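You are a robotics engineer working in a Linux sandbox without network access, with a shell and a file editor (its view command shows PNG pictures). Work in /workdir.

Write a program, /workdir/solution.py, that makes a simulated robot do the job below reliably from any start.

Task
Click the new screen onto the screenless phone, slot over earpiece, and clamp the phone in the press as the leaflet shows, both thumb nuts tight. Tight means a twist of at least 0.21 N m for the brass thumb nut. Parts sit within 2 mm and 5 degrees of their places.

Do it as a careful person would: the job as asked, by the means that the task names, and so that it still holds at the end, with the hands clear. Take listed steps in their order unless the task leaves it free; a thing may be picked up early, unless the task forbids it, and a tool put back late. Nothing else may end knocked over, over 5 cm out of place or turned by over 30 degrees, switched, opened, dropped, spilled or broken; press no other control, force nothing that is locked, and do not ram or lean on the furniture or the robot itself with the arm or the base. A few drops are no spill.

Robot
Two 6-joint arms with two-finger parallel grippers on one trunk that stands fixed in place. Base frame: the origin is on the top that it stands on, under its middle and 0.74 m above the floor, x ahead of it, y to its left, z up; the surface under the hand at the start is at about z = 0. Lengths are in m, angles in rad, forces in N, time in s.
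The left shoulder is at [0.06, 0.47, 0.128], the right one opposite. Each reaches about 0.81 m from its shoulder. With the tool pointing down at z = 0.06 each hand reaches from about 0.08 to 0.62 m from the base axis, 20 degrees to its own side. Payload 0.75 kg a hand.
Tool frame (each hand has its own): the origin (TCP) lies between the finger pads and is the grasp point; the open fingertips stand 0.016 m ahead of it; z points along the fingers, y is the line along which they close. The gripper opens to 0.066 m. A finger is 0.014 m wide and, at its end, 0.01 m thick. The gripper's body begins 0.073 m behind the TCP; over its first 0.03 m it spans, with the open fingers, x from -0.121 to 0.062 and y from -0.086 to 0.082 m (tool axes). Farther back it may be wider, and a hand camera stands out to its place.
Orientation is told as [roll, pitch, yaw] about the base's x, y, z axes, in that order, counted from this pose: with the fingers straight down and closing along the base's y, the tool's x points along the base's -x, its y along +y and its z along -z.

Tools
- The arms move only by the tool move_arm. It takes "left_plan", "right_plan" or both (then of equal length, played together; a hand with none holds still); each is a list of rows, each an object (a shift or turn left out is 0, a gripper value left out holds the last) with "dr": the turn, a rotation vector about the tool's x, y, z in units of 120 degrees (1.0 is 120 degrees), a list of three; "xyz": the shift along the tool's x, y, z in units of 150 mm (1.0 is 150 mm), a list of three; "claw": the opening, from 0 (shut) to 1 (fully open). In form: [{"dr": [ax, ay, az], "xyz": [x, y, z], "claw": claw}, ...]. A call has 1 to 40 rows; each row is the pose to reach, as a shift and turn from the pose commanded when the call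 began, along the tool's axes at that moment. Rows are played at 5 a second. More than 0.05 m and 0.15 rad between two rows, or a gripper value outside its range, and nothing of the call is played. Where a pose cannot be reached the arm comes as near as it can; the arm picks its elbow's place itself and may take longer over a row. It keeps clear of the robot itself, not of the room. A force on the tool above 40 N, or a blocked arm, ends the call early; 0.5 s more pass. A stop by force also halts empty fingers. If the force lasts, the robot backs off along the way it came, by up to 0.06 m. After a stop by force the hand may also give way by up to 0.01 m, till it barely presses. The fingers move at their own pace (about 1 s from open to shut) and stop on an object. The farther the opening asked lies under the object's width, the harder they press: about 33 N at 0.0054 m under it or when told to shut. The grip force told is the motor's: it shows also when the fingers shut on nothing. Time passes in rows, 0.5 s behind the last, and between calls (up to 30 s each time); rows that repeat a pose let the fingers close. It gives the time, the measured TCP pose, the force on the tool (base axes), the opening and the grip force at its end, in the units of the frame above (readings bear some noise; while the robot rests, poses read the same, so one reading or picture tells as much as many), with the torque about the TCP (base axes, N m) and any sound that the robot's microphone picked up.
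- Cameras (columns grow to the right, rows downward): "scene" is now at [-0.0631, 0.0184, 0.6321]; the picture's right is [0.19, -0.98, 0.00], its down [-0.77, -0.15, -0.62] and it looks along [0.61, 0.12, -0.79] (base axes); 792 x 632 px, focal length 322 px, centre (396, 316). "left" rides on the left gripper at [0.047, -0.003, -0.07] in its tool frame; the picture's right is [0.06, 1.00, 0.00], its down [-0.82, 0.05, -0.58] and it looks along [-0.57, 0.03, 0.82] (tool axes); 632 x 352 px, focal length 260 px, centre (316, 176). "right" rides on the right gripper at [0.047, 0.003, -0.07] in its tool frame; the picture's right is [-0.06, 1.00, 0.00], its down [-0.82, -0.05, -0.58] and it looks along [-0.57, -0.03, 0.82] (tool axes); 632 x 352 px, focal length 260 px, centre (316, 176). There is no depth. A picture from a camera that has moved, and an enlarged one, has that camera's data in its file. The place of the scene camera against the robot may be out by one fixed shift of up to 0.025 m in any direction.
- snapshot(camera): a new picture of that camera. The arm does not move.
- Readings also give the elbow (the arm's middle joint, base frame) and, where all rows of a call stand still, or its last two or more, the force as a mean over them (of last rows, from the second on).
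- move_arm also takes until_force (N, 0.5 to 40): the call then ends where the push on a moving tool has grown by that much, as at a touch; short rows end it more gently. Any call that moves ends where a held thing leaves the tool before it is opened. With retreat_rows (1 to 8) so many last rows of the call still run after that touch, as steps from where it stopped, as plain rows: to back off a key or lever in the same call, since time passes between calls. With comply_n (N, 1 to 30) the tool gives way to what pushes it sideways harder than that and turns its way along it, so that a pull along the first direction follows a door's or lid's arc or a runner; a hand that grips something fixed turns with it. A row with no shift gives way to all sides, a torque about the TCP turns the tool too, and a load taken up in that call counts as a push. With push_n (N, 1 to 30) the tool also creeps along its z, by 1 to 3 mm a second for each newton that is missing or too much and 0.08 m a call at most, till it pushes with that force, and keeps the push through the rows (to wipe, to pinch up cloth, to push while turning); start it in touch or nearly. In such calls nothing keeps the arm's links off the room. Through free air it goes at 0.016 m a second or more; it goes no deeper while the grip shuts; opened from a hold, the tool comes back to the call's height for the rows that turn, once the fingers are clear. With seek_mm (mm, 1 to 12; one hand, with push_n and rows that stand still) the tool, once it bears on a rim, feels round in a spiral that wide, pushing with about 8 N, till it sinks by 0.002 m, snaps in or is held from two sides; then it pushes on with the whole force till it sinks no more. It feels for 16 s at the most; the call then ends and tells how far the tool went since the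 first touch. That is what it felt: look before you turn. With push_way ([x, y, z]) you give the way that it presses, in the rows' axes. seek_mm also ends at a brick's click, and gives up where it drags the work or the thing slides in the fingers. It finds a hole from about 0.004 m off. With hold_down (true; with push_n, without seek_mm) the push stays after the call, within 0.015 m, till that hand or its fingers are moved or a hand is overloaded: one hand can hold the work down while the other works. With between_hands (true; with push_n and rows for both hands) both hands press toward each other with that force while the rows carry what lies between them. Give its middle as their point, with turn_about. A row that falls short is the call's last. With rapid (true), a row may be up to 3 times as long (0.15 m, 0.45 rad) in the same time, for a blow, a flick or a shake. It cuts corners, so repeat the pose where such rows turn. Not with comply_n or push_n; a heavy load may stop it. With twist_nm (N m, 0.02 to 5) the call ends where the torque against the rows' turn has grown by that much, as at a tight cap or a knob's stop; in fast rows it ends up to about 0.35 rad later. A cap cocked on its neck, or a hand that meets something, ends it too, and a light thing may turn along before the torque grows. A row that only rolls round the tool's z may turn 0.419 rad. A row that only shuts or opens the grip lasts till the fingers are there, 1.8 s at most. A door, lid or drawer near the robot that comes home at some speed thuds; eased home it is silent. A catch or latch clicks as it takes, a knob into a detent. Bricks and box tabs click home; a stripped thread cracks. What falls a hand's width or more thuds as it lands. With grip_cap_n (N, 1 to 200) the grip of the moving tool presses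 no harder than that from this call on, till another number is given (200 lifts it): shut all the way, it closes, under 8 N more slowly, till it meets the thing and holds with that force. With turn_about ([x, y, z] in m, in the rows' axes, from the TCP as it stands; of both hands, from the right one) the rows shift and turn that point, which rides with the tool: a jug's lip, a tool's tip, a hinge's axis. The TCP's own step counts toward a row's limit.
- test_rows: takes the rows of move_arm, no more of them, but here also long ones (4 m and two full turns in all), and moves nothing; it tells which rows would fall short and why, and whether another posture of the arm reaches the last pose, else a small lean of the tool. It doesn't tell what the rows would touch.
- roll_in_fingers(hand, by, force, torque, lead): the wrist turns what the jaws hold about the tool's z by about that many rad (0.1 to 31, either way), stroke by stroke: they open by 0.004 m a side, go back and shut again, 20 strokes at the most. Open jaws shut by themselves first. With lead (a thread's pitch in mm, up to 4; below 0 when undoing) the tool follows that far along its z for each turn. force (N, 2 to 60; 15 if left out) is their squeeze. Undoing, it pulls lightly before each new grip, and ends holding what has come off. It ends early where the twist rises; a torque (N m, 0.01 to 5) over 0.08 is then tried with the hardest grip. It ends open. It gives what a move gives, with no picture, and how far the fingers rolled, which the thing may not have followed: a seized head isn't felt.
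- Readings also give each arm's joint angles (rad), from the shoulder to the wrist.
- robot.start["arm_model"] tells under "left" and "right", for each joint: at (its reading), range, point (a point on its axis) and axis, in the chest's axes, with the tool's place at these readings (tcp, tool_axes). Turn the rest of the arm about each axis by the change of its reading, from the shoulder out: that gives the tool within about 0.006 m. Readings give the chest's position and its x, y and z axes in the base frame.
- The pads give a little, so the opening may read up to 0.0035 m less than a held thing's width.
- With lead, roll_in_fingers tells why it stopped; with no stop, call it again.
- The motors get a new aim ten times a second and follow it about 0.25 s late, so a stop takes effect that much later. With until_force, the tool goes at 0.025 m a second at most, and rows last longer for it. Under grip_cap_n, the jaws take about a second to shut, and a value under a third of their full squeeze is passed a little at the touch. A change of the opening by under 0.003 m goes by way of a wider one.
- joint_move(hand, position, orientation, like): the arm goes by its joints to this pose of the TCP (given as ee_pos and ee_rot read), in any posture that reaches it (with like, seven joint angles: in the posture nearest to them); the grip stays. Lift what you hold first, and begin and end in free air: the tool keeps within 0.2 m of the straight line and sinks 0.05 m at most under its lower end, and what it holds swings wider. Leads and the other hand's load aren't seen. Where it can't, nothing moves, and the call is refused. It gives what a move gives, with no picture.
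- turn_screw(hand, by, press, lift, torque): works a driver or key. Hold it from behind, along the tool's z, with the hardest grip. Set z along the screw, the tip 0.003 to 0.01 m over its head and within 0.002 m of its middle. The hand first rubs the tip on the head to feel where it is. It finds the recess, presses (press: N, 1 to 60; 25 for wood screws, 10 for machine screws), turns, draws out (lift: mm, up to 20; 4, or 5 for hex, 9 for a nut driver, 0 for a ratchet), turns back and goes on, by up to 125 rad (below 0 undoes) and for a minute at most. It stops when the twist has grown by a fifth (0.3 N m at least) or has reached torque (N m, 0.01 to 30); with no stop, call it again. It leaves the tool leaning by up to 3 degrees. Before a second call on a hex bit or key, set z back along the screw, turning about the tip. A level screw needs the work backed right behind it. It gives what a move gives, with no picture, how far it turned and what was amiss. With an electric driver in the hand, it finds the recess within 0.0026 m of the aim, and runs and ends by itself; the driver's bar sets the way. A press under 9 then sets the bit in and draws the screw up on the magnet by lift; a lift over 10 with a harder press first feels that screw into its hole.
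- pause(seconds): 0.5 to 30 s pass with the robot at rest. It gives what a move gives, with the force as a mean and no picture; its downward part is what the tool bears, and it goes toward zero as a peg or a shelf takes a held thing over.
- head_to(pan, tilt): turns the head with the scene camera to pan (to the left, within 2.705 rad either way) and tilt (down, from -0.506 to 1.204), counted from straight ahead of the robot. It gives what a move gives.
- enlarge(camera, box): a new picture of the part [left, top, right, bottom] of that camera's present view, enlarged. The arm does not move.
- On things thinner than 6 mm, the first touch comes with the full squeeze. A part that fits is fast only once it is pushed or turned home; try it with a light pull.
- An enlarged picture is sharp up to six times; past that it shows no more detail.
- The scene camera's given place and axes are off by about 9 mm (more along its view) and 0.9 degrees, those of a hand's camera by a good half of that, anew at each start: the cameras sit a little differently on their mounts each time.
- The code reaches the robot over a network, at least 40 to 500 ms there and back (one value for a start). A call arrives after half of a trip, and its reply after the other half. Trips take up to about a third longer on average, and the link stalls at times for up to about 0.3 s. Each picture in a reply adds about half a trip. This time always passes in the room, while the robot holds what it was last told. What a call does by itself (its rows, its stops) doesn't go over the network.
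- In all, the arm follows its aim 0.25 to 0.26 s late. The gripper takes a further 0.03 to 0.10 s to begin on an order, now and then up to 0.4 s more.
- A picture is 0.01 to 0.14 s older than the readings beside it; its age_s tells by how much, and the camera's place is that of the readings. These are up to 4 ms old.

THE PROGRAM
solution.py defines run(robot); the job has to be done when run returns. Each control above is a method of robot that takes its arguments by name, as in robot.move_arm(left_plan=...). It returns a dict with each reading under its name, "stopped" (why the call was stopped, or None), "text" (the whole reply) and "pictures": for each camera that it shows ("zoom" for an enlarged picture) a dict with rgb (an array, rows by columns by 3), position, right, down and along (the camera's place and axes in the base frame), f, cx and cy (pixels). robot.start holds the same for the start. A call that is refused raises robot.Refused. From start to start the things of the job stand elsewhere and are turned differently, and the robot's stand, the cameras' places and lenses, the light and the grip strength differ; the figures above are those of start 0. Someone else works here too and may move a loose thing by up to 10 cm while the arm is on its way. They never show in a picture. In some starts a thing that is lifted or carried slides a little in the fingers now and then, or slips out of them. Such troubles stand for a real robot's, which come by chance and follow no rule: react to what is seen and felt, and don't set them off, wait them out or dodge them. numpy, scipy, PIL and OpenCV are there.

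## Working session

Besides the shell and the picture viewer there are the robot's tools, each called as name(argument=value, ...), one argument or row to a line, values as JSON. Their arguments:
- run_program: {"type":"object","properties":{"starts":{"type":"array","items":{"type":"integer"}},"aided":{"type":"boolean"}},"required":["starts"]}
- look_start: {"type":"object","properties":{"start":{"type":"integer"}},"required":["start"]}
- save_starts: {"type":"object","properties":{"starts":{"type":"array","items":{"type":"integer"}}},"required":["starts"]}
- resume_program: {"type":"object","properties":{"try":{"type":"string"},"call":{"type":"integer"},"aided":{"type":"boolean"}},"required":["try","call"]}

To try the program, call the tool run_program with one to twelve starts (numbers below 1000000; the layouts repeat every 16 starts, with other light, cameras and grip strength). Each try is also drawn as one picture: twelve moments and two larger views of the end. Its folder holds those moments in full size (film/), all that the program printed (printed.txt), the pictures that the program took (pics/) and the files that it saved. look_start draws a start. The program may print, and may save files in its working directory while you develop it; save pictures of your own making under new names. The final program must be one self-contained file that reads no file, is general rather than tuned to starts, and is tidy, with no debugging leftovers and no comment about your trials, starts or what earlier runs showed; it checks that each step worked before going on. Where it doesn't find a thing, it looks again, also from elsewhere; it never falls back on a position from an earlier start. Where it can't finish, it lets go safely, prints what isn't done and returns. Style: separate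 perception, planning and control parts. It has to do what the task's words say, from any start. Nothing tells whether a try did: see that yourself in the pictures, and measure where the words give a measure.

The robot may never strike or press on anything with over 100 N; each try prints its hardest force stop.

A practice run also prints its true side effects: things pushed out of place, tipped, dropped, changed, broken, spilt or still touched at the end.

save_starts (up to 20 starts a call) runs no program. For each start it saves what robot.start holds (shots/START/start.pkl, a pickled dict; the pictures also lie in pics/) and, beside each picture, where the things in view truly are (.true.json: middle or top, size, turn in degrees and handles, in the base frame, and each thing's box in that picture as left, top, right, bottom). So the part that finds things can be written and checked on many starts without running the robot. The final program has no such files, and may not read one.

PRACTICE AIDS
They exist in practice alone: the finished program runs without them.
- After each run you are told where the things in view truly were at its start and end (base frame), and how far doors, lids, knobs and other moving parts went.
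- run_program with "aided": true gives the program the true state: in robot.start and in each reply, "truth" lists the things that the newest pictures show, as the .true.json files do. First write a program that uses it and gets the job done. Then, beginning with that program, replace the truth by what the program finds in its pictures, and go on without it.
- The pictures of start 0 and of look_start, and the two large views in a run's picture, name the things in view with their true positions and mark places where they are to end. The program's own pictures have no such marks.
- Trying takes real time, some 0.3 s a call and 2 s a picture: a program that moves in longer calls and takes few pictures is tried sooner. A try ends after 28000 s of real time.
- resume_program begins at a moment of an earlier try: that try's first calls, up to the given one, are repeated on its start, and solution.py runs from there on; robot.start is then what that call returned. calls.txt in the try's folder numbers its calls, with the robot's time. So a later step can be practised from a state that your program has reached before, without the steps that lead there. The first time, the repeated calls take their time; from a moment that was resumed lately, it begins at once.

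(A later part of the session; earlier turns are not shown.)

```bash
cd /workdir && ls && wc -l src/*.py dev/*.py && cat build.sh && cat src/a_head.py src/b_shapes.py
```

```text
build.sh
dev
pics
runs
shots
solution.py
src
start0
  190 src/a_head.py
  144 src/b_shapes.py
  345 src/c_vision.py
  206 src/d_bench.py
  304 src/e_control.py
  109 src/f_plan.py
  157 src/g_job.py
   14 dev/base.py
  121 dev/debug.py
   42 dev/exp1.py
   34 dev/exp2.py
   12 dev/exp3.py
    9 dev/exp4.py
   12 dev/fingers_dev.py
   27 dev/kin.py
   19 dev/mont.py
   29 dev/parfit.py
   64 dev/shapes_dev.py
   24 dev/util.py
 1862 total
#!/bin/bash
# build.sh final | build.sh dev [RESUME tuple] [LAST] [experiment file]
cd /workdir
cat src/*.py > solution.py
if [ "$1" != final ]; then
  cat dev/debug.py >> solution.py
  echo "RESUME = ${2:-None}" >> solution.py; echo "LAST = ${3:-99}" >> solution.py
  [ -n "$4" ] && cat "$4" >> solution.py
fi
python3 -c "compile(open('/workdir/solution.py').read(),'s','exec')" && wc -l solution.py
"""Fit a new screen to a phone and clamp it in the screen press.

The program has four parts: geometry (poses and the shapes of the things),
perception (finding those shapes in pictures), control (moving the soft arms
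precisely) and planning (grasps and the steps of the leaflet).
"""
from collections import namedtuple
from itertools import product

import cv2
import numpy as np
from scipy.spatial import ConvexHull
from scipy.spatial.transform import Rotation

MM = 1e-3
DEG = np.pi / 180


# =============================================================================
# Geometry
# =============================================================================

def pose(position=(0, 0, 0), turn=(0, 0, 0)):
    """A 4 x 4 pose from a position and a rotation vector."""
    T = np.eye(4)
    T[:3, :3] = cv2.Rodrigues(np.array(turn, float))[0]
    T[:3, 3] = position
    return T


def inv(T):
    out = np.eye(4)
    out[:3, :3] = T[:3, :3].T
    out[:3, 3] = -T[:3, :3].T @ T[:3, 3]
    return out


def between(A, B):
    """Shift and turn (six numbers) from pose A to pose B, in A's axes."""
    D = inv(A) @ B
    return np.r_[D[:3, 3], Rotation.from_matrix(D[:3, :3]).as_rotvec()]


def moved(T, step):
    """The pose T after a shift and turn in its own axes."""
    return T @ pose(step[:3], step[3:])


def shifted(T, shift):
    """The pose T after a shift in the base's axes."""
    return pose(shift) @ T


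def raised(T, height):
    return shifted(T, (0, 0, height))


def apply(T, points):
    return np.asarray(points, float) @ T[:3, :3].T + T[:3, 3]


def flat(x, y, z, yaw):
    return pose((x, y, z), (0, 0, yaw))


def yaw_of(T):
    return np.arctan2(T[1, 0], T[0, 0])


def tilt_of(T):
    return np.arccos(np.clip(T[2, 2], -1, 1))


def wrap(angle):
    return (angle + np.pi) % (2 * np.pi) - np.pi


def norm(v):
    return float(np.linalg.norm(v))


def spread(xy, z, tilt, yaw):
    """Standard deviations of a pose, given in mm and degrees."""
    return np.array([xy * MM, xy * MM, z * MM, tilt * DEG, tilt * DEG, yaw * DEG])


ANY = (0, 0, 0)
LIGHTER = (0.58, 0.58, 0.58)
DARKER = (-0.58, -0.58, -0.58)
BLUER = (-0.7, 0, 0.7)
LESS_RED = (-0.8, 0.6, 0)
REDDER = (1, 0, 0)


class Shape:
    """What a camera can see of a thing. Sizes are given in mm and kept in m.

    Edges are points with a tangent. Their contrast is the change of colour
    from the left of the tangent to its right, or ANY. Rods are upright
    cylinders, whose outline depends on the view. Solids hide what is behind
    them. Patches (class, weight, x0, x1, y0, y1) tell the colours from above.
    """

    def __init__(self, length=0.0, width=0.0, top=0.0, symmetry=np.pi):
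        self.length, self.width, self.top = length * MM, width * MM, top * MM
        self.symmetry = symmetry
        self.edges = np.zeros((0, 10))
        self.rods = []
        self.solids = []
        self.corners = []
        self.patches = []

    def _add(self, points, tangents, contrast, weight):
        rest = np.tile(np.r_[contrast, weight], (len(points), 1))
        self.edges = np.vstack([self.edges, np.c_[points * MM, tangents, rest]])

    def line(self, a, b, count, contrast=ANY, weight=1.0):
        a, b = np.array(a, float), np.array(b, float)
        t = (np.arange(count) + 0.8) / (count + 0.6)
        self._add(a + t[:, None] * (b - a), np.tile((b - a) / norm(b - a), (count, 1)), contrast, weight)

    def ring(self, x, y, z, radius, count, contrast=ANY, weight=1.0, start=0.0, sweep=2 * np.pi):
        a = start + sweep * (np.arange(count) + 0.5) / count
        points = np.c_[x + radius * np.cos(a), y + radius * np.sin(a), np.full(count, z)]
        self._add(points, np.c_[-np.sin(a), np.cos(a), np.zeros(count)], contrast, weight)

    def frame(self, x0, x1, y0, y1, z, counts, contrast=ANY, weight=1.0, corner=0.0):
        """A level rectangle, with round corners if their radius is given."""
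        c = corner
        self.line((x0 + c, y0, z), (x1 - c, y0, z), counts[0], contrast, weight)
        self.line((x1, y0 + c, z), (x1, y1 - c, z), counts[1], contrast, weight)
        self.line((x1 - c, y1, z), (x0 + c, y1, z), counts[0], contrast, weight)
        self.line((x0, y1 - c, z), (x0, y0 + c, z), counts[1], contrast, weight)
        if c:
            for k, (x, y) in enumerate([(x1 - c, y1 - c), (x0 + c, y1 - c), (x0 + c, y0 + c), (x1 - c, y0 + c)]):
                self.ring(x, y, z, c, 3, contrast, weight, k * np.pi / 2, np.pi / 2)

    def rod(self, x, y, z0, z1, radius, count, weight=1.0):
        self.rods.append((x * MM, y * MM, z0 * MM, z1 * MM, radius * MM, count, weight))

    def hull(self, points):
        self.corners.append(np.array(points, float) * MM)
        self.solids.append(np.unique(ConvexHull(self.corners[-1]).equations.round(7), axis=0))

    def block(self, x0, x1, y0, y1, z0, z1, corner=0.0):
        c = 0.6 * corner
        outline = [(x, y) for x in (x0 + c, x1 - c) for y in (y0, y1)]
        outline += [(x, y) for x in (x0, x1) for y in (y0 + c, y1 - c)]
        self.hull([(x, y, z) for x, y in outline for z in (z0, z1)])

    def drum(self, x, y, z0, z1, radius):
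        angles = np.arange(16) * np.pi / 8
        self.hull([(x + radius * np.cos(a), y + radius * np.sin(a), z) for a in angles for z in (z0, z1)])

    def edges_from(self, eye):
        """All edges, with the rods' outlines as seen from a point."""
        parts = [self.edges]
        for x, y, z0, z1, radius, count, weight in self.rods:
            bearing = np.arctan2(eye[1] - y, eye[0] - x)
            half = np.arccos(min(1.0, radius / max(np.hypot(eye[0] - x, eye[1] - y), 1e-6)))
            for a in (bearing - half, bearing + half):
                rows = np.tile([x + radius * np.cos(a), y + radius * np.sin(a), 0, 0, 0, 1, *ANY, weight], (count, 1))
                rows[:, 2] = z0 + (z1 - z0) * (np.arange(count) + 0.5) / count
                parts.append(rows)
        return np.vstack(parts)


class Body:
    """A shape (or a camera) with its pose, which may ride on another body."""

    def __init__(self, name, shape=None, local=None, parent=None):
        self.name, self.shape, self.parent = name, shape, parent
        self.local = np.eye(4) if local is None else local

    @property
    def world(self):
        return self.local if self.parent is None else self.parent.world @ self.local

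    def attach(self, parent):
        world = self.world
        self.parent = parent
        self.put(world)

    def put(self, world):
        self.local = world if self.parent is None else inv(self.parent.world) @ world

    def rides_on(self, other):
        return self is other or (self.parent is not None and self.parent.rides_on(other))


STUD_X, STUD_TOP, PRESS_TOP, RIB_TOP = 84 * MM, 61 * MM, 14 * MM, 14 * MM
THREAD_PITCH_MM = 1.25
FINGER_TIP = np.array([4.0, 0, 15.8]) * MM
FULL_GAP = 66 * MM


def surround(colour, half_length, half_width, weight):
    """Patches that ask for another colour all round a rectangle."""
    x, y = half_length, half_width
    boxes = [(-x, x, y + 5, y + 9), (-x, x, -y - 9, -y - 5), (x + 5, x + 9, -y, y), (-x - 9, -x - 5, -y, y)]
    return [(colour, -weight / 4, *box) for box in boxes]


def press_shape():
    x, y = 111.65, 45.25
    s = Shape(2 * x, 2 * y, 14)
    s.frame(-x, x, -y, y, 13.3, (30, 14))
    s.frame(-x, x, -y, y, 0.5, (14, 6), weight=0.3)
    s.block(-x, x, -y, y, 0, 13.3)
    for k in (-1, 1):
        s.line((k * 133.5, -11.7, 5.5), (k * 133.5, 11.7, 5.5), 5)
        for j in (-1, 1):
            s.line((k * x, j * 11.7, 5.5), (k * 133.5, j * 11.7, 5.5), 4)
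        s.ring(k * 124, 0, 8.8, 4.5, 10, weight=0.5)
        s.block(k * x, k * 133.5, -11.7, 11.7, 0, 5.4)
        s.rod(k * 84, 0, 15, 58.8, 3.9, 16)
        s.ring(k * 84, 0, 13.8, 3.9, 12)
        s.ring(k * 84, 0, 43.6, 3.9, 12, weight=0.5)
        s.ring(k * 84, 0, 60.8, 2.9, 12)
        s.drum(k * 84, 0, 13.8, 58.8, 3.9)
    s.patches = [('grey', 1, -108, 108, -42, 42)] + surround('grey', 111, 45, 0.9)
    return s


def mould_shape():
    x, y, floor, wall = 96.9, 25.9, 7.7, 11.8
    s = Shape(2 * x, 2 * y, 8)
    s.block(-x, x, -y, y, 0, floor)
    for k in (-1, 1):
        s.ring(k * 84, 0, floor, 4.87, 16)
        for z, weight in ((floor, 1), (0.2, 0.4)):
            s.line((k * x, -y, z), (k * x, y, z), 10, weight=weight)
            s.line((-48.8, k * y, z), (48.8, k * y, z), 18, weight=weight)
            for j in (-1, 1):
                s.line((k * 65.7, j * y, z), (k * x, j * y, z), 6, weight=weight)
        for end in (64, 65.7):
            s.line((k * end, -30, wall), (k * end, 30, wall), 8, weight=0.5)
        s.block(k * 48.8, k * 65.7, -32.8, 32.8, 0, floor)
        s.block(k * 64, k * 65.7, -32.8, 32.8, 0, wall)
        for j in (-1, 1):
            s.line((k * 48.8, j * 32.8, wall), (k * 65.7, j * 32.8, wall), 4)
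            s.line((k * 48.8, j * 32.8, 0.2), (k * 65.7, j * 32.8, 0.2), 4, weight=0.4)
            s.line((k * 48.8, j * 31, wall), (k * 64, j * 31, wall), 3, weight=0.4)
            s.line((k * 48.8, j * y, floor), (k * 48.8, j * 30, floor), 2)
            s.block(k * 48.8, k * 65.7, j * 31, j * 32.8, 0, wall)
    s.patches = [('green', 1, -94, 94, -22, 22)] + surround('green', 97, 29, 0.5)
    return s


def slab_shape(x, y, top, colour):
    """The pad or the plate: a slab with a hole for each stud."""
    s = Shape(2 * x, 2 * y, top)
    s.frame(-x, x, -y, y, top - 0.3, (32, 12))
    s.frame(-x, x, -y, y, 0.25, (24, 8), weight=0.4)
    s.block(-x, x, -y, y, 0, top - 0.3)
    for k in (-1, 1):
        s.ring(k * 84, 0, top - 0.3, 4.85, 16)
    s.patches = [(colour, 1, 3 - x, x - 3, 3 - y, y - 3)] + surround(colour, x, y + 3, 0.8)
    return s


def phone_shape():
    """The open phone, with its earpiece toward -x."""
    x, y, floor = 62.45, 29.42, 5.5
    s = Shape(2 * x, 2 * y, floor, symmetry=2 * np.pi)
    s.frame(-x, x, -y, y, 6.7, (18, 8), LESS_RED, 0.5, corner=7.9)
    s.frame(-58.67, 58.67, -25.58, 25.58, floor, (18, 8), DARKER, 0.7, corner=4.7)
    s.frame(-22.05, 46.1, -20, 20, floor, (16, 10), LIGHTER)
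    s.frame(-44.1, -30.1, -14, 14, floor, (4, 8), BLUER)
    s.frame(-56.1, -51.1, -8, 8, floor, (1, 4), LIGHTER)
    s.ring(-53.6, 15, floor, 2.3, 8, LIGHTER)
    s.block(-x, x, -y, y, 0, floor, corner=7.9)
    s.patches = [('brass', 0.6, -42, -32, -12, 12), ('dim', 0.4, -19, 43, -17, 17), ('brass', -0.5, -24, 50, -22, 22),
                 ('brass', -0.3, -58, -50, -20, 20), ('dark', -0.2, -28, -25, -20, 20), ('dark', -0.2, 49, 55, -20, 20)]
    return s


def screen_shape():
    """The screen, with its slot toward -x."""
    x, y, top = 61, 28.13, 2
    s = Shape(2 * x, 2 * y, top, symmetry=2 * np.pi)
    s.frame(-x, x, -y, y, top, (18, 10), DARKER, 0.7, corner=7)
    s.frame(-45.76, 45.76, -25.3, 25.3, top, (20, 12), LIGHTER)
    s.frame(47.8, 57.7, -26.8, -15, top, (3, 3), REDDER)
    s.frame(-54.75, -51.9, -5.5, 5.5, top, (0, 3), LIGHTER)
    s.ring(-53.3, 14.9, top, 1.57, 6, LIGHTER)
    s.block(-x, x, -y, y, 0, top, corner=7)
    s.patches = [('dim', 0.35, -42, 42, -22, 22), ('white', 0.2, -58, -49, -24, -10), ('white', 0.2, 49, 58, -8, 24),
                 ('green', 0.25, 50, 56, -24, -16), ('green', -0.3, -58, 44, -24, 24), ('white', -0.2, -42, 42, -22, 22)]
    return s


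def nut_shape():
    s = Shape(30, 30, 16, symmetry=0)
    s.ring(0, 0, 15.55, 15, 40)
    s.ring(0, 0, 15.55, 4.35, 16)
    s.ring(0, 0, 0.45, 15, 32, weight=0.6)
    s.rod(0, 0, 1.5, 14.5, 15, 4, 0.5)
    s.drum(0, 0, 0.45, 15.55, 15)
    s.patches = [('brass', 1, -10, 10, -10, 10)] + surround('brass', 15, 15, 0.7)
    return s


def finger_shape(k):
    """The finger on the tool's side k (1 or -1), in the tool's axes with the gripper shut."""
    s = Shape()
    s.line((8, -k * 0.13, 15.85), (-0.84, -k * 0.2, 15.72), 10)
    s.line((-0.84, -k * 0.2, 15.72), (-18.88, k * 4.73, -35), 30)
    s.line((8.82, k * 2.0, 15.84), (16.1, k * 17.4, -20), 30)
    s.line((2.4, k * 1.9, -1.3), (7.16, k * 4.15, -25), 12)
    return s


def blade_shape(k):
    """The room that a finger takes, a little widened."""
    s = Shape()
    s.hull([(x, k * y, z) for x, y, z in [(-1.5, -0.8, 16.5), (9.6, -0.8, 16.5), (-1.5, 2.8, 16.5), (9.6, 2.8, 16.5),
                                         (-27, 6, -55), (-27, 28, -55), (24, 6, -55), (24, 30, -55),
                                         (18, 20, -22), (-15, 20, -22)]])
    s.block(10, 27, k * 3, k * 27, -55, -30)
    s.block(-30, 28, k * 3, k * 45, -75, -55)
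    return s


def gripper_shape():
    """The room that the gripper's body takes: rail, housing, camera and wrist."""
    s = Shape()
    s.block(-30, 30, -86, 86, -105, -73)
    s.block(-121, -30, -30, 30, -150, -73)
    s.block(30, 62, -20, 20, -105, -60)
    s.block(-40, 40, -45, 45, -240, -105)
    return s
```

```bash
cd /workdir && cat src/c_vision.py
```

```text
# =============================================================================
# Perception
# =============================================================================

def ramp(x, low, high):
    return np.clip((x - low) / (high - low), 0, 1)


class View:
    """One picture and the camera body that took it."""

    def __init__(self, picture, camera):
        self.camera = camera
        self.rgb = np.ascontiguousarray(picture['rgb'][:, :, :3], np.float32)
        self.f = float(picture['f'])
        self.centre = np.array([picture['cx'], picture['cy']], float) - 0.5
        self.size = np.array(self.rgb.shape[1::-1])
        self._maps = {}

    def project(self, points):
        local = apply(inv(self.camera.world), points)
        depth = np.maximum(local[..., 2], 1e-3)
        return self.centre + self.f * local[..., :2] / depth[..., None], local

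    def inside(self, pixels, margin=3):
        return np.all((pixels >= margin) & (pixels <= self.size - 1 - margin), axis=-1)

    def smooth(self, sigma):
        if sigma not in self._maps:
            self._maps[sigma] = cv2.GaussianBlur(self.rgb, (0, 0), sigma)
        return self._maps[sigma]

    def colour(self, name):
        """How much each pixel (0 to 1) belongs to a colour class."""
        if name not in self._maps:
            r, g, b = np.moveaxis(self.smooth(0.7), 2, 0) + 6
            value = np.maximum(np.maximum(r, g), b)
            light = max(np.percentile(value, 85), 120)
            warmth = (r - b) / value
            if name == 'green':
                out = ramp((g - r) / g, 0.15, 0.3) * ramp((g - b) / g, 0.03, 0.12)
            elif name == 'red':
                out = ramp((r - g) / r, 0.47, 0.57)
            elif name == 'brass':
                out = ramp((g - b) / g, 0.32, 0.44) * ramp((r - g) / r, 0.55, 0.47) * ramp((r - g) / r, -0.15, -0.05)
            elif name == 'dark':
                out = ramp(value / light, 0.46, 0.24) * ramp(np.abs(warmth), 0.5, 0.35)
            elif name == 'dim':
                out = ramp(value / light, 0.75, 0.5) * ramp(np.abs(warmth), 0.5, 0.35)
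            elif name == 'white':
                out = ramp(np.minimum(g, b) / light, 0.55, 0.8)
            else:
                usual = np.percentile(warmth[value > 0.6 * light], 75)
                out = ramp(usual - warmth, 0.06, 0.12) * ramp(value / light, 0.35, 0.45) * ramp((g - r) / g, 0.25, 0.15)
            self._maps[name] = out.astype(np.float32)
        return self._maps[name]

    def ridges(self):
        """Edge strength (0 to 1) for eight directions of the edge's normal."""
        if 'ridges' not in self._maps:
            image = self.smooth(1.0)
            scale = 8 * (image.mean(axis=2, keepdims=True) + 40)
            gx, gy = cv2.Sobel(image, -1, 1, 0) / scale, cv2.Sobel(image, -1, 0, 1) / scale
            xx, xy, yy = (gx * gx).sum(2), (gx * gy).sum(2), (gy * gy).sum(2)
            maps = []
            for a in np.arange(8) * np.pi / 8:
                across = np.maximum(xx * np.cos(a) ** 2 + 2 * xy * np.cos(a) * np.sin(a) + yy * np.sin(a) ** 2, 0)
                strength = np.maximum(np.sqrt(across) - 1.5 * np.sqrt(np.maximum(xx + yy - across, 0)) - 0.008, 0)
                maps.append((strength / (strength + 0.03)).astype(np.float32))
            self._maps['ridges'] = maps
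        return self._maps['ridges']


def hidden(points, eye, bodies):
    """Which of the points the bodies' solids hide from the eye."""
    out = np.zeros(len(points), bool)
    for body in bodies:
        T = inv(body.world)
        start, end = apply(T, points), apply(T, eye)
        for planes in body.shape.solids:
            a = start @ planes[:, :3].T + planes[:, 3] + 0.12 * MM
            b = planes[:, :3] @ end + planes[:, 3] + 0.12 * MM
            if np.all(b < 0):
                continue
            cross = a / np.where(np.abs(a - b) < 1e-12, 1e-12, a - b)
            enter = np.where(a > 0, np.where(b > 0, 2.0, cross), 0.0).max(axis=1)
            leave = np.where((a <= 0) & (b > 0), cross, 1.0).min(axis=1)
            out |= enter < leave
    return out


class Sight:
    """The edges of one body that one view should show."""

    def __init__(self, view, body, blockers):
        self.view, self.body = view, body
        eye = view.camera.world[:3, 3]
        edges = body.shape.edges_from(apply(inv(body.world), eye))
        points = apply(body.world, edges[:, :3])
        pixels, local = view.project(points)
        keep = np.flatnonzero(view.inside(pixels) & (local[:, 2] > 0.01))
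        self.index = keep[~hidden(points[keep], eye, set(blockers) | {body})]
        self.edges = edges[self.index]
        self.found = np.zeros((len(self.index), 2))
        self.trust = np.zeros(len(self.index))
        self.update()

    def update(self):
        T = self.body.world
        self.points = apply(T, self.edges[:, :3])
        self.pixels, local = self.view.project(self.points)
        ahead = self.view.project(self.points + 1e-4 * self.edges[:, 3:6] @ T[:3, :3].T)[0] - self.pixels
        self.tangent = ahead / np.maximum(np.linalg.norm(ahead, axis=1, keepdims=True), 1e-9)
        self.normal = np.c_[-self.tangent[:, 1], self.tangent[:, 0]]
        self.per_mm = self.view.f * MM / np.maximum(local[:, 2], 0.01)

    def measure(self, reach):
        """Look across each edge, up to reach (mm), for the nearest clear step in colour."""
        if not len(self.edges):
            return
        window = np.maximum(reach * self.per_mm, 1.5)
        step = max(0.5, window.max() / 24)
        offsets = step * np.arange(-int(window.max() / step) - 3, int(window.max() / step) + 4)
        image = self.view.smooth(0.6 if step < 1 else 1.2)
        across = self.pixels[:, None] + offsets[None, :, None] * self.normal[:, None]
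        strips = []
        for along in (-1.5, 0.0, 1.5):
            at = (across + along * self.tangent[:, None]).astype(np.float32)
            strips.append(cv2.remap(image, at[..., 0], at[..., 1], cv2.INTER_CUBIC, borderMode=cv2.BORDER_REPLICATE))
        profile = sum(strips) / 3
        slope = np.gradient(profile, step, axis=1)
        contrast = self.edges[:, 6:9]
        strength = np.where(contrast.any(axis=1)[:, None], np.einsum('nlc,nc->nl', slope, contrast),
                            np.linalg.norm(slope, axis=2))
        askew = np.linalg.norm(strips[2] - strips[0], axis=2) / 3
        clear = np.maximum(strength - askew - 1.5, 0) / (profile.mean(axis=2) + 40)
        clear = clear / (clear + 0.04)
        peak = np.zeros(strength.shape, bool)
        peak[:, 1:-1] = (strength[:, 1:-1] >= strength[:, :-2]) & (strength[:, 1:-1] > strength[:, 2:])
        peak &= (np.abs(offsets) <= window[:, None]) & self.view.inside(across, 1)
        worth = peak * clear * np.exp(-(offsets / window[:, None]) ** 2)
        rows, best = np.arange(len(worth)), np.clip(worth.argmax(axis=1), 1, len(offsets) - 2)
        before, middle, after = (strength[rows, best + k] for k in (-1, 0, 1))
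        fine = np.clip(0.5 * (before - after) / np.minimum(before - 2 * middle + after, -1e-6), -0.5, 0.5)
        self.found = self.pixels + (offsets[best] + fine * step)[:, None] * self.normal
        self.trust = np.where(worth[rows, best] > 0.05, clear[rows, best], 0.0)

    def misses(self):
        return np.einsum('ni,ni->n', self.found - self.pixels, self.normal)

    def agreement(self):
        """The share of the expected edges that the picture shows in their place."""
        if len(self.edges) < 8:
            return 0.0
        good = (self.trust > 0) & (np.abs(self.misses()) < np.maximum(0.9, 0.35 * self.per_mm))
        return float(np.average(good, weights=self.edges[:, 9]))


def image_motion(view, body, points, free):
    """How the points' pixels move with each free body's six pose numbers."""
    camera = view.camera.world
    local = apply(inv(camera), points)
    depth = np.maximum(local[:, 2], 0.01)
    lens = np.zeros((len(points), 2, 3))
    lens[:, 0, 0] = lens[:, 1, 1] = view.f / depth
    lens[:, :, 2] = -view.f * local[:, :2] / depth[:, None] ** 2
    lens = lens @ camera[:3, :3].T
    J = np.zeros((len(points), 2, 6 * len(free)))
    for k, mover in enumerate(free):
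        sign = int(body.rides_on(mover)) - int(view.camera.rides_on(mover))
        if sign:
            T = mover.world
            J[:, :, 6 * k:6 * k + 3] = sign * lens @ T[:3, :3]
            J[:, :, 6 * k + 3:6 * k + 6] = sign * np.cross((points - T[:3, 3])[:, None], lens) @ T[:3, :3]
    return J


class Fit:
    """Moves free bodies until their shapes lie on the pictures.

    pairs lists (view, body); free maps a body to the spread of its pose about
    where it is now; blockers are the bodies that may hide edges.
    """

    def __init__(self, pairs, free, blockers):
        self.pairs, self.free, self.blockers = pairs, list(free), blockers
        self.start = [body.local.copy() for body in self.free]
        self.sigma = np.concatenate([free[body] for body in self.free])
        self.sights = []

    def offset(self):
        return np.concatenate([between(T, body.local) for T, body in zip(self.start, self.free)])

    def step(self, change):
        for k, body in enumerate(self.free):
            body.local = moved(body.local, change[6 * k:6 * k + 6])

    def undo(self):
        for T, body in zip(self.start, self.free):
            body.local = T.copy()

    def look(self):
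        self.sights = [Sight(view, body, self.blockers) for view, body in self.pairs]
        return self.sights

    def search(self, blurs=(5.0, 2.5, 1.2), trials=3000):
        """A random search over blurred edge and colour maps (blurs in mm), for poses that are far off."""
        rng = np.random.default_rng(0)
        width = None
        for blur in blurs:
            terms = [term for sight in self.look() for term in self._search_terms(sight, blur)]
            if not terms:
                break
            stiffness = sum(np.einsum('nia,nib->ab', J, J) / scale ** 2 for _, _, J, _, _, scale in terms)
            stiffness /= sum(len(term[1]) for term in terms)
            for reach, count in ((width, 2 * trials), (blur, trials)):
                precision = np.diag(self.sigma ** -2.0) + (stiffness / reach ** 2 if reach else 0)
                root = np.linalg.cholesky(np.linalg.inv(precision))
                if reach == width:
                    best = np.zeros(len(self.sigma))
                changes = best + np.vstack([0 * best, rng.standard_normal((count, len(best))) @ root.T])
                score = -0.006 * (((changes + self.offset()) / self.sigma) ** 2).sum(axis=1)
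                score += self._search_score(terms, changes.astype(np.float32))
                best = changes[score.argmax()]
            self.step(best)
            width = blur * 1.1
        return self

    def _search_terms(self, sight, blur):
        view, body = sight.view, sight.body
        if len(sight.edges) < 6:
            return
        scale = float(np.median(sight.per_mm))
        shrink = max(1, int(blur * scale / 2))
        sigma = max(0.6 * blur * scale / shrink, 0.6)

        def soften(image, grow):
            if grow:
                image = cv2.dilate(image, np.ones((2 * int(0.4 * blur * scale) + 1,) * 2, np.uint8))
            small = cv2.resize(image, None, fx=1 / shrink, fy=1 / shrink, interpolation=cv2.INTER_AREA)
            return cv2.GaussianBlur(small, (0, 0), sigma)

        def term(maps, layer, points, weights):
            pixels = (view.project(points)[0] + 0.5) / shrink
            return maps, pixels, image_motion(view, body, points, self.free) / shrink, layer, weights, scale / shrink

        some = slice(None, None, max(1, len(sight.edges) // 120))
        layer = np.round(np.arctan2(sight.normal[some, 1], sight.normal[some, 0]) * 8 / np.pi).astype(int) % 8
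        weights = sight.edges[some, 9]
        yield term(np.array([soften(m, True) for m in view.ridges()]), layer, sight.points[some], weights / weights.sum())
        for name, weight, x0, x1, y0, y1 in body.shape.patches:
            grid = np.array([(x * MM, y * MM, body.shape.top) for x in np.linspace(x0, x1, 7) for y in np.linspace(y0, y1, 3)])
            points = apply(body.world, grid)
            others = [b for b in self.blockers if b is not body]
            points = points[view.inside(view.project(points)[0]) & ~hidden(points, view.camera.world[:3, 3], others)]
            if len(points):
                yield term(soften(view.colour(name), False)[None], 0, points, np.full(len(points), 0.6 * weight / len(grid)))

    @staticmethod
    def _search_score(terms, changes):
        score = 0
        for maps, pixels, J, layer, weights, _ in terms:
            at = (pixels.reshape(-1) + changes @ J.reshape(-1, J.shape[2]).T.astype(np.float32)).astype(int)
            u, v = np.clip(at[:, 0::2], 0, maps.shape[2] - 1), np.clip(at[:, 1::2], 0, maps.shape[1] - 1)
            score = score + maps[layer, v, u] @ weights
        return score

    def refine(self, reaches=(3.0, 2.0, 1.2, 0.8, 0.5, 0.5)):
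        """Robust least squares on the edges, in ever narrower windows (mm)."""
        for k, reach in enumerate(reaches):
            if k in (0, len(reaches) - 2):
                self.look()
            for sight in self.sights:
                sight.measure(reach)
            for _ in range(3):
                H, g = np.diag(self.sigma ** -2.0), -self.offset() / self.sigma ** 2
                for sight in self.sights:
                    J = np.einsum('ni,nia->na', sight.normal, image_motion(sight.view, sight.body, sight.points, self.free))
                    miss, weight = sight.misses(), self.weights(sight, reach)
                    H, g = H + J.T @ (J * weight[:, None]), g + J.T @ (weight * miss)
                self.step(np.linalg.solve(H, g))
                for sight in self.sights:
                    sight.update()
        return self

    @staticmethod
    def weights(sight, reach):
        soft = np.maximum(0.35 * reach * sight.per_mm, 0.45)
        noise = 0.5 ** 2 + (0.2 * sight.per_mm) ** 2
        return sight.trust * sight.edges[:, 9] / noise / (1 + (sight.misses() / soft) ** 2)

    def agreement(self, body=None, view=None):
        """The worst agreement among the sights of this body or view that show enough."""
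        shares = [s.agreement() for s in self.sights
                  if body in (None, s.body) and view in (None, s.view) and len(s.edges) >= 8]
        return min(shares, default=0.0)

    def overall(self, view, bodies):
        """The agreement of all that a view should show of these bodies, or None if that is too little."""
        sights = [s for s in self.sights if s.view is view and s.body in bodies]
        counts = [len(s.edges) * (len(s.edges) >= 8) for s in sights]
        return float(np.average([s.agreement() for s in sights], weights=counts)) if sum(counts) >= 25 else None


def candidates(view, shape, height, area, count=3):
    """The best places (score, pose) for a shape that lies flat in an area (x0, x1, y0, y1), by its colours."""
    cell = 3 * MM if shape.length > 0.05 else 1.5 * MM
    margin = int((shape.length / 2 + 15 * MM) / cell)
    corners = np.array([(x, y) for x in area[:2] for y in area[2:]])
    lens = np.array([[view.f, 0, view.centre[0]], [0, view.f, view.centre[1]], [0, 0, 1]]) @ inv(view.camera.world)[:3]
    found = []
    for yaw in np.arange(0, max(shape.symmetry, DEG), 5 * DEG):
        plane = flat(0, 0, height + shape.top, yaw)
        low, high = (corners @ plane[:2, :2]).min(axis=0), (corners @ plane[:2, :2]).max(axis=0)
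        n, m = ((high - low) / cell).astype(int) + 1
        grid = np.array([[0, cell, low[0] - margin * cell], [cell, 0, low[1] - margin * cell], [0, 0, 0], [0, 0, 1]])
        sums = {name: cv2.integral(cv2.warpPerspective(view.colour(name), lens @ plane @ grid, (m + 2 * margin, n + 2 * margin),
                                                       flags=cv2.INTER_LINEAR | cv2.WARP_INVERSE_MAP))
                for name in {patch[0] for patch in shape.patches}}
        i, j = np.mgrid[:n, :m].reshape(2, -1)
        score = np.ones(len(i))
        for name, weight, *box in shape.patches:
            i0, i1, j0, j1 = np.round(np.array(box) * MM / cell).astype(int) + margin + (0, 1, 0, 1)
            S = sums[name]
            if len(i) == n * m:
                total = (S[i1:i1 + n, j1:j1 + m] - S[i0:i0 + n, j1:j1 + m] - S[i1:i1 + n, j0:j0 + m] + S[i0:i0 + n, j0:j0 + m]).ravel()
                keep = total > 0.3 * (i1 - i0) * (j1 - j0)
                i, j, score, total = i[keep], j[keep], score[keep], total[keep]
            else:
                total = S[i + i1, j + j1] - S[i + i0, j + j1] - S[i + i1, j + j0] + S[i + i0, j + j0]
            mean = np.clip(total / ((i1 - i0) * (j1 - j0)), 0, 1)
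            score *= (0.04 + 0.96 * (mean if weight > 0 else 1 - mean)) ** abs(weight)
        ground = (low + cell * np.c_[i, j]) @ plane[:2, :2].T
        score[((ground < area[0::2]) | (ground > area[1::2])).any(axis=1)] = 0
        for _ in range(count if len(i) else 0):
            k = score.argmax()
            found.append((float(score[k]), flat(*ground[k], height, yaw)))
            score[np.hypot(i - i[k], j - j[k]) < 0.7 * shape.width / cell] = 0
    best = []
    for score, T in sorted(found, key=lambda item: -item[0]):
        if len(best) < count and score > 0.1 and all(norm(T[:3, 3] - other[:3, 3]) > 0.7 * shape.width for _, other in best):
            best.append((score, T))
    return best
```

```bash
cd /workdir && cat src/d_bench.py
```

```text
class Trouble(Exception):
    """A step cannot be finished."""


def camera_pose(picture):
    u, _, v = np.linalg.svd(np.c_[picture['right'], picture['down'], picture['along']])
    T = pose(picture['position'])
    T[:3, :3] = u @ v
    return T


class Bench:
    """Keeps track of where the things are, with the scene camera and the hands' cameras."""

    PRESS_AREA = (0.15, 0.48, -0.3, 0.3)
    WHOLE_AREA = (-0.05, 0.62, -0.62, 0.62)

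    def __init__(self, robot, arms):
        self.robot, self.arms = robot, arms
        self.scene = Body('scene camera', local=camera_pose(robot.start['pictures']['scene']))
        self.overview = View(robot.start['pictures']['scene'], self.scene)
        self.press = Body('press', press_shape())
        self.mould = Body('mould', mould_shape())
        self.phone = Body('phone', phone_shape())
        self.screen = Body('screen', screen_shape())
        self.pad = Body('pad', slab_shape(96.9, 28.0, 8, 'dark'))
        self.plate = Body('plate', slab_shape(99.85, 27.05, 10, 'red'))
        self.nuts = [Body('nut', nut_shape()) for _ in range(2)]
        self.loose = [self.mould, self.plate, self.pad, self.screen, self.phone] + self.nuts
        self.known = []
        self.stack = [self.press]

    def blockers(self):
        return self.known + [body for arm in self.arms for body in arm.bulk]

    # ----- pictures -----

    def new_overview(self):
        self.overview = View(self.robot.snapshot(camera='scene')['pictures']['scene'], self.scene)

    def zoom(self, T, shape, margin=25 * MM):
        """An enlarged scene picture round a shape at a pose."""
        pixels = self.overview.project(apply(T, np.vstack(shape.corners)))[0]
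        size = self.overview.size
        border = margin * self.overview.f / norm(T[:3, 3] - self.scene.world[:3, 3])
        box = size * np.clip(((np.ptp(pixels, axis=0) + 2 * border) / size).max(), 1 / 6, 1)
        corner = np.clip((pixels.min(axis=0) + pixels.max(axis=0) - box) / 2, 0, size - box)
        reply = self.robot.enlarge(camera='scene', box=[int(v) for v in np.r_[corner, corner + box]])
        return View(reply['pictures']['zoom'], self.scene)

    # ----- finding things from afar -----

    def survey(self):
        """Find the press and the loose parts. Their known heights correct the scene camera."""
        self.new_overview()
        views = {self.press: self.find_press()}
        for part in self.loose:
            views[part] = self.find(part)
        self.level_scene({body: view for body, view in views.items() if view is not None})

    def find_press(self):
        found = []
        for _, T in candidates(self.overview, self.press.shape, 0, self.PRESS_AREA, 4):
            self.press.local, given = T, self.scene.local.copy()
            view = self.zoom(T, self.press.shape, 35 * MM)
            fit = Fit([(view, self.press)], {self.press: spread(12, 18, 0.8, 4)}, []).search((6, 3, 1.5)).refine()
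            found.append((fit.agreement(), self.press.local, view))
            if fit.agreement() > 0.7:
                break
        agreement, self.press.local, view = max(found, key=lambda item: item[0], default=(0, None, None))
        if agreement < 0.5:
            raise Trouble('the press is not to be seen')
        self.known.append(self.press)
        self.move_all(raised(np.eye(4), -self.press.world[2, 3]))
        return view

    def move_all(self, change):
        for body in [self.scene] + self.known:
            if body.parent is None:
                body.local = change @ body.local

    def level_scene(self, views):
        """Tilt and lift the whole scene so that the things that lie flat come to their heights."""
        rows, misses = [], []
        for body in views:
            x, y, z = body.world[:3, 3]
            height = 0 if body is self.press or body in self.nuts else RIB_TOP
            if body is not self.mould and tilt_of(body.world) < 3 * DEG and abs(z - height) < 10 * MM:
                weight = 0.3 if body in self.nuts else 1.0
                rows.append(weight * np.array([1, y, -x]))
                misses.append(weight * (height - z))
        rows, misses = np.vstack([rows, [[0, 0.07, 0], [0, 0, 0.07]]]), np.r_[misses, 0, 0]
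        lift, roll, pitch = np.linalg.lstsq(rows, misses, rcond=None)[0]
        self.move_all(pose((0, 0, lift), (roll, pitch, 0)))
        self.press.local = flat(*self.press.world[:2, 3], 0, yaw_of(self.press.world))
        Fit([(views[self.press], self.press)], {self.press: spread(2, 1.5, 0.1, 0.5)}, self.blockers()).refine()

    def find(self, part):
        """Look for a loose part in the overview. Gives the enlarged view that shows it, or None."""
        self.forget(part)
        height = 2 * MM if part in self.nuts else RIB_TOP - 4 * MM
        found = []
        for _, T in candidates(self.overview, part.shape, height, self.WHOLE_AREA, 6):
            if self.taken(T, part):
                continue
            view = self.zoom(T, part.shape)
            for tilt in (2, 9):
                part.local = T
                sigma = spread(8, 8, tilt, 5) if part.shape.symmetry else spread(5, 5, tilt / 2, 0.01)
                fit = Fit([(view, part)], {part: sigma}, self.blockers()).search((6, 3, 1.5)).refine()
                found.append((fit.agreement(), part.local, view))
                if fit.agreement() > 0.8:
                    break
            if fit.agreement() > 0.8:
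                break
        agreement, T, view = max(found, key=lambda item: item[0], default=(0, None, None))
        if agreement < 0.55:
            return None
        part.local = T
        self.known.append(part)
        return view

    def taken(self, T, part):
        """Whether this place belongs to a part that could be mistaken for the given one."""
        rivals = self.nuts + [self.phone] if part in self.nuts else []
        for other in rivals:
            if other in self.known:
                x, y, _ = np.abs(apply(inv(other.world), T[:3, 3]))
                if x < other.shape.length / 2 and y < other.shape.width / 2:
                    return True
        return False

    def forget(self, part):
        part.attach(None)
        self.known = [body for body in self.known if body is not part]
        self.stack = [body for body in self.stack if body is not part]

    # ----- measuring from nearby -----

    def sight_part(self, arm, part, wide):
        """Measure the hand against a part that lies before it. Tells whether the part is there."""
        view = arm.picture()
        for search in sorted({wide, True}):
            free = {arm.hand: spread(10, 8, 3, 3) if search else spread(2, 2, 0.7, 0.7)}
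            fit = Fit([(view, part)], free, self.blockers())
            if search:
                fit.search((8, 4, 2))
            if fit.refine().agreement() > 0.6:
                arm.learn()
                return True
            fit.undo()
        return False

    @staticmethod
    def shows(view, body):
        return bool(view.inside(view.project(body.world[:3, 3])[0]))

    def align_with_arm(self, arm):
        """Remove the scene camera's sideways error, from a hand's look at the press."""
        view, read = arm.picture(), arm.hand.world
        pairs = [(view, body) for body in self.known if self.shows(view, body)]
        best = (0, None)
        for shift in [(0, 0)] + [(x, y) for x in (-0.018, 0.018) for y in (-0.018, 0.018)]:
            arm.hand.local = shifted(read, (*shift, 0))
            fit = Fit(pairs, {arm.hand: spread(14, 8, 3, 3)}, self.blockers()).search((10, 5, 2.5)).refine()
            best = max(best, (fit.agreement(self.press), arm.hand.local), key=lambda item: item[0])
            if best[0] > 0.7:
                break
        if best[0] < 0.5:
            arm.hand.local = read
            return False
        change = pose((*(read - best[1])[:2, 3], 0))
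        self.move_all(change)
        arm.hand.local = change @ best[1]
        arm.learn()
        return True

    def sight_stack(self, arm, part, wide):
        """Measure the hand, and a part that is held or lies there, against the press and what is on it."""
        close, far = arm.picture(), self.zoom(self.press.world, self.press.shape, 10 * MM)
        below = [body for body in self.stack if body is not part]
        for search in sorted({wide, True}):
            before = [(body, body.local) for body in [arm.hand, part, self.scene] + below]
            if search:
                own = spread(4, 3, 5, 3) if part.shape.symmetry else spread(3, 3, 5, 0.01)
                if part.rides_on(arm.hand):
                    Fit([(close, part)], {part: own}, self.blockers()).search((5, 2.5, 1.2)).refine()
                pairs = [(close, body) for body in below] + ([(far, part)] if part.rides_on(arm.hand) else [])
                Fit(pairs, {arm.hand: spread(7, 6, 2, 2)}, self.blockers()).search((6, 3, 1.5)).refine()
                if not part.rides_on(arm.hand):
                    Fit([(close, part), (far, part)], {part: own}, self.blockers()).search((5, 2.5, 1.2))
            free = {arm.hand: spread(2, 2, 0.7, 0.7) if search else spread(0.5, 0.3, 0.2, 0.2),
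                    self.scene: spread(0.1, 0.1, 0.02, 0.02),
                    part: spread(1, 1, 1, 0.7 if part.shape.symmetry else 0.01)}
            free.update({body: spread(0.3, 0.05, 0.03, 0.2 if body.shape.symmetry else 0.01) for body in below[1:]})
            fit = Fit([(view, body) for view in (close, far) for body in below + [part]], free, self.blockers())
            fit.refine((2.0, 1.2, 0.8, 0.5, 0.5))
            ties = [share for share in (fit.overall(close, below), fit.overall(far, [part])) if share is not None]
            if fit.agreement(part, close) > 0.55 and ties and min(ties) > 0.45:
                arm.learn()
                return True
            for body, local in before:
                body.local = local
        return False
```

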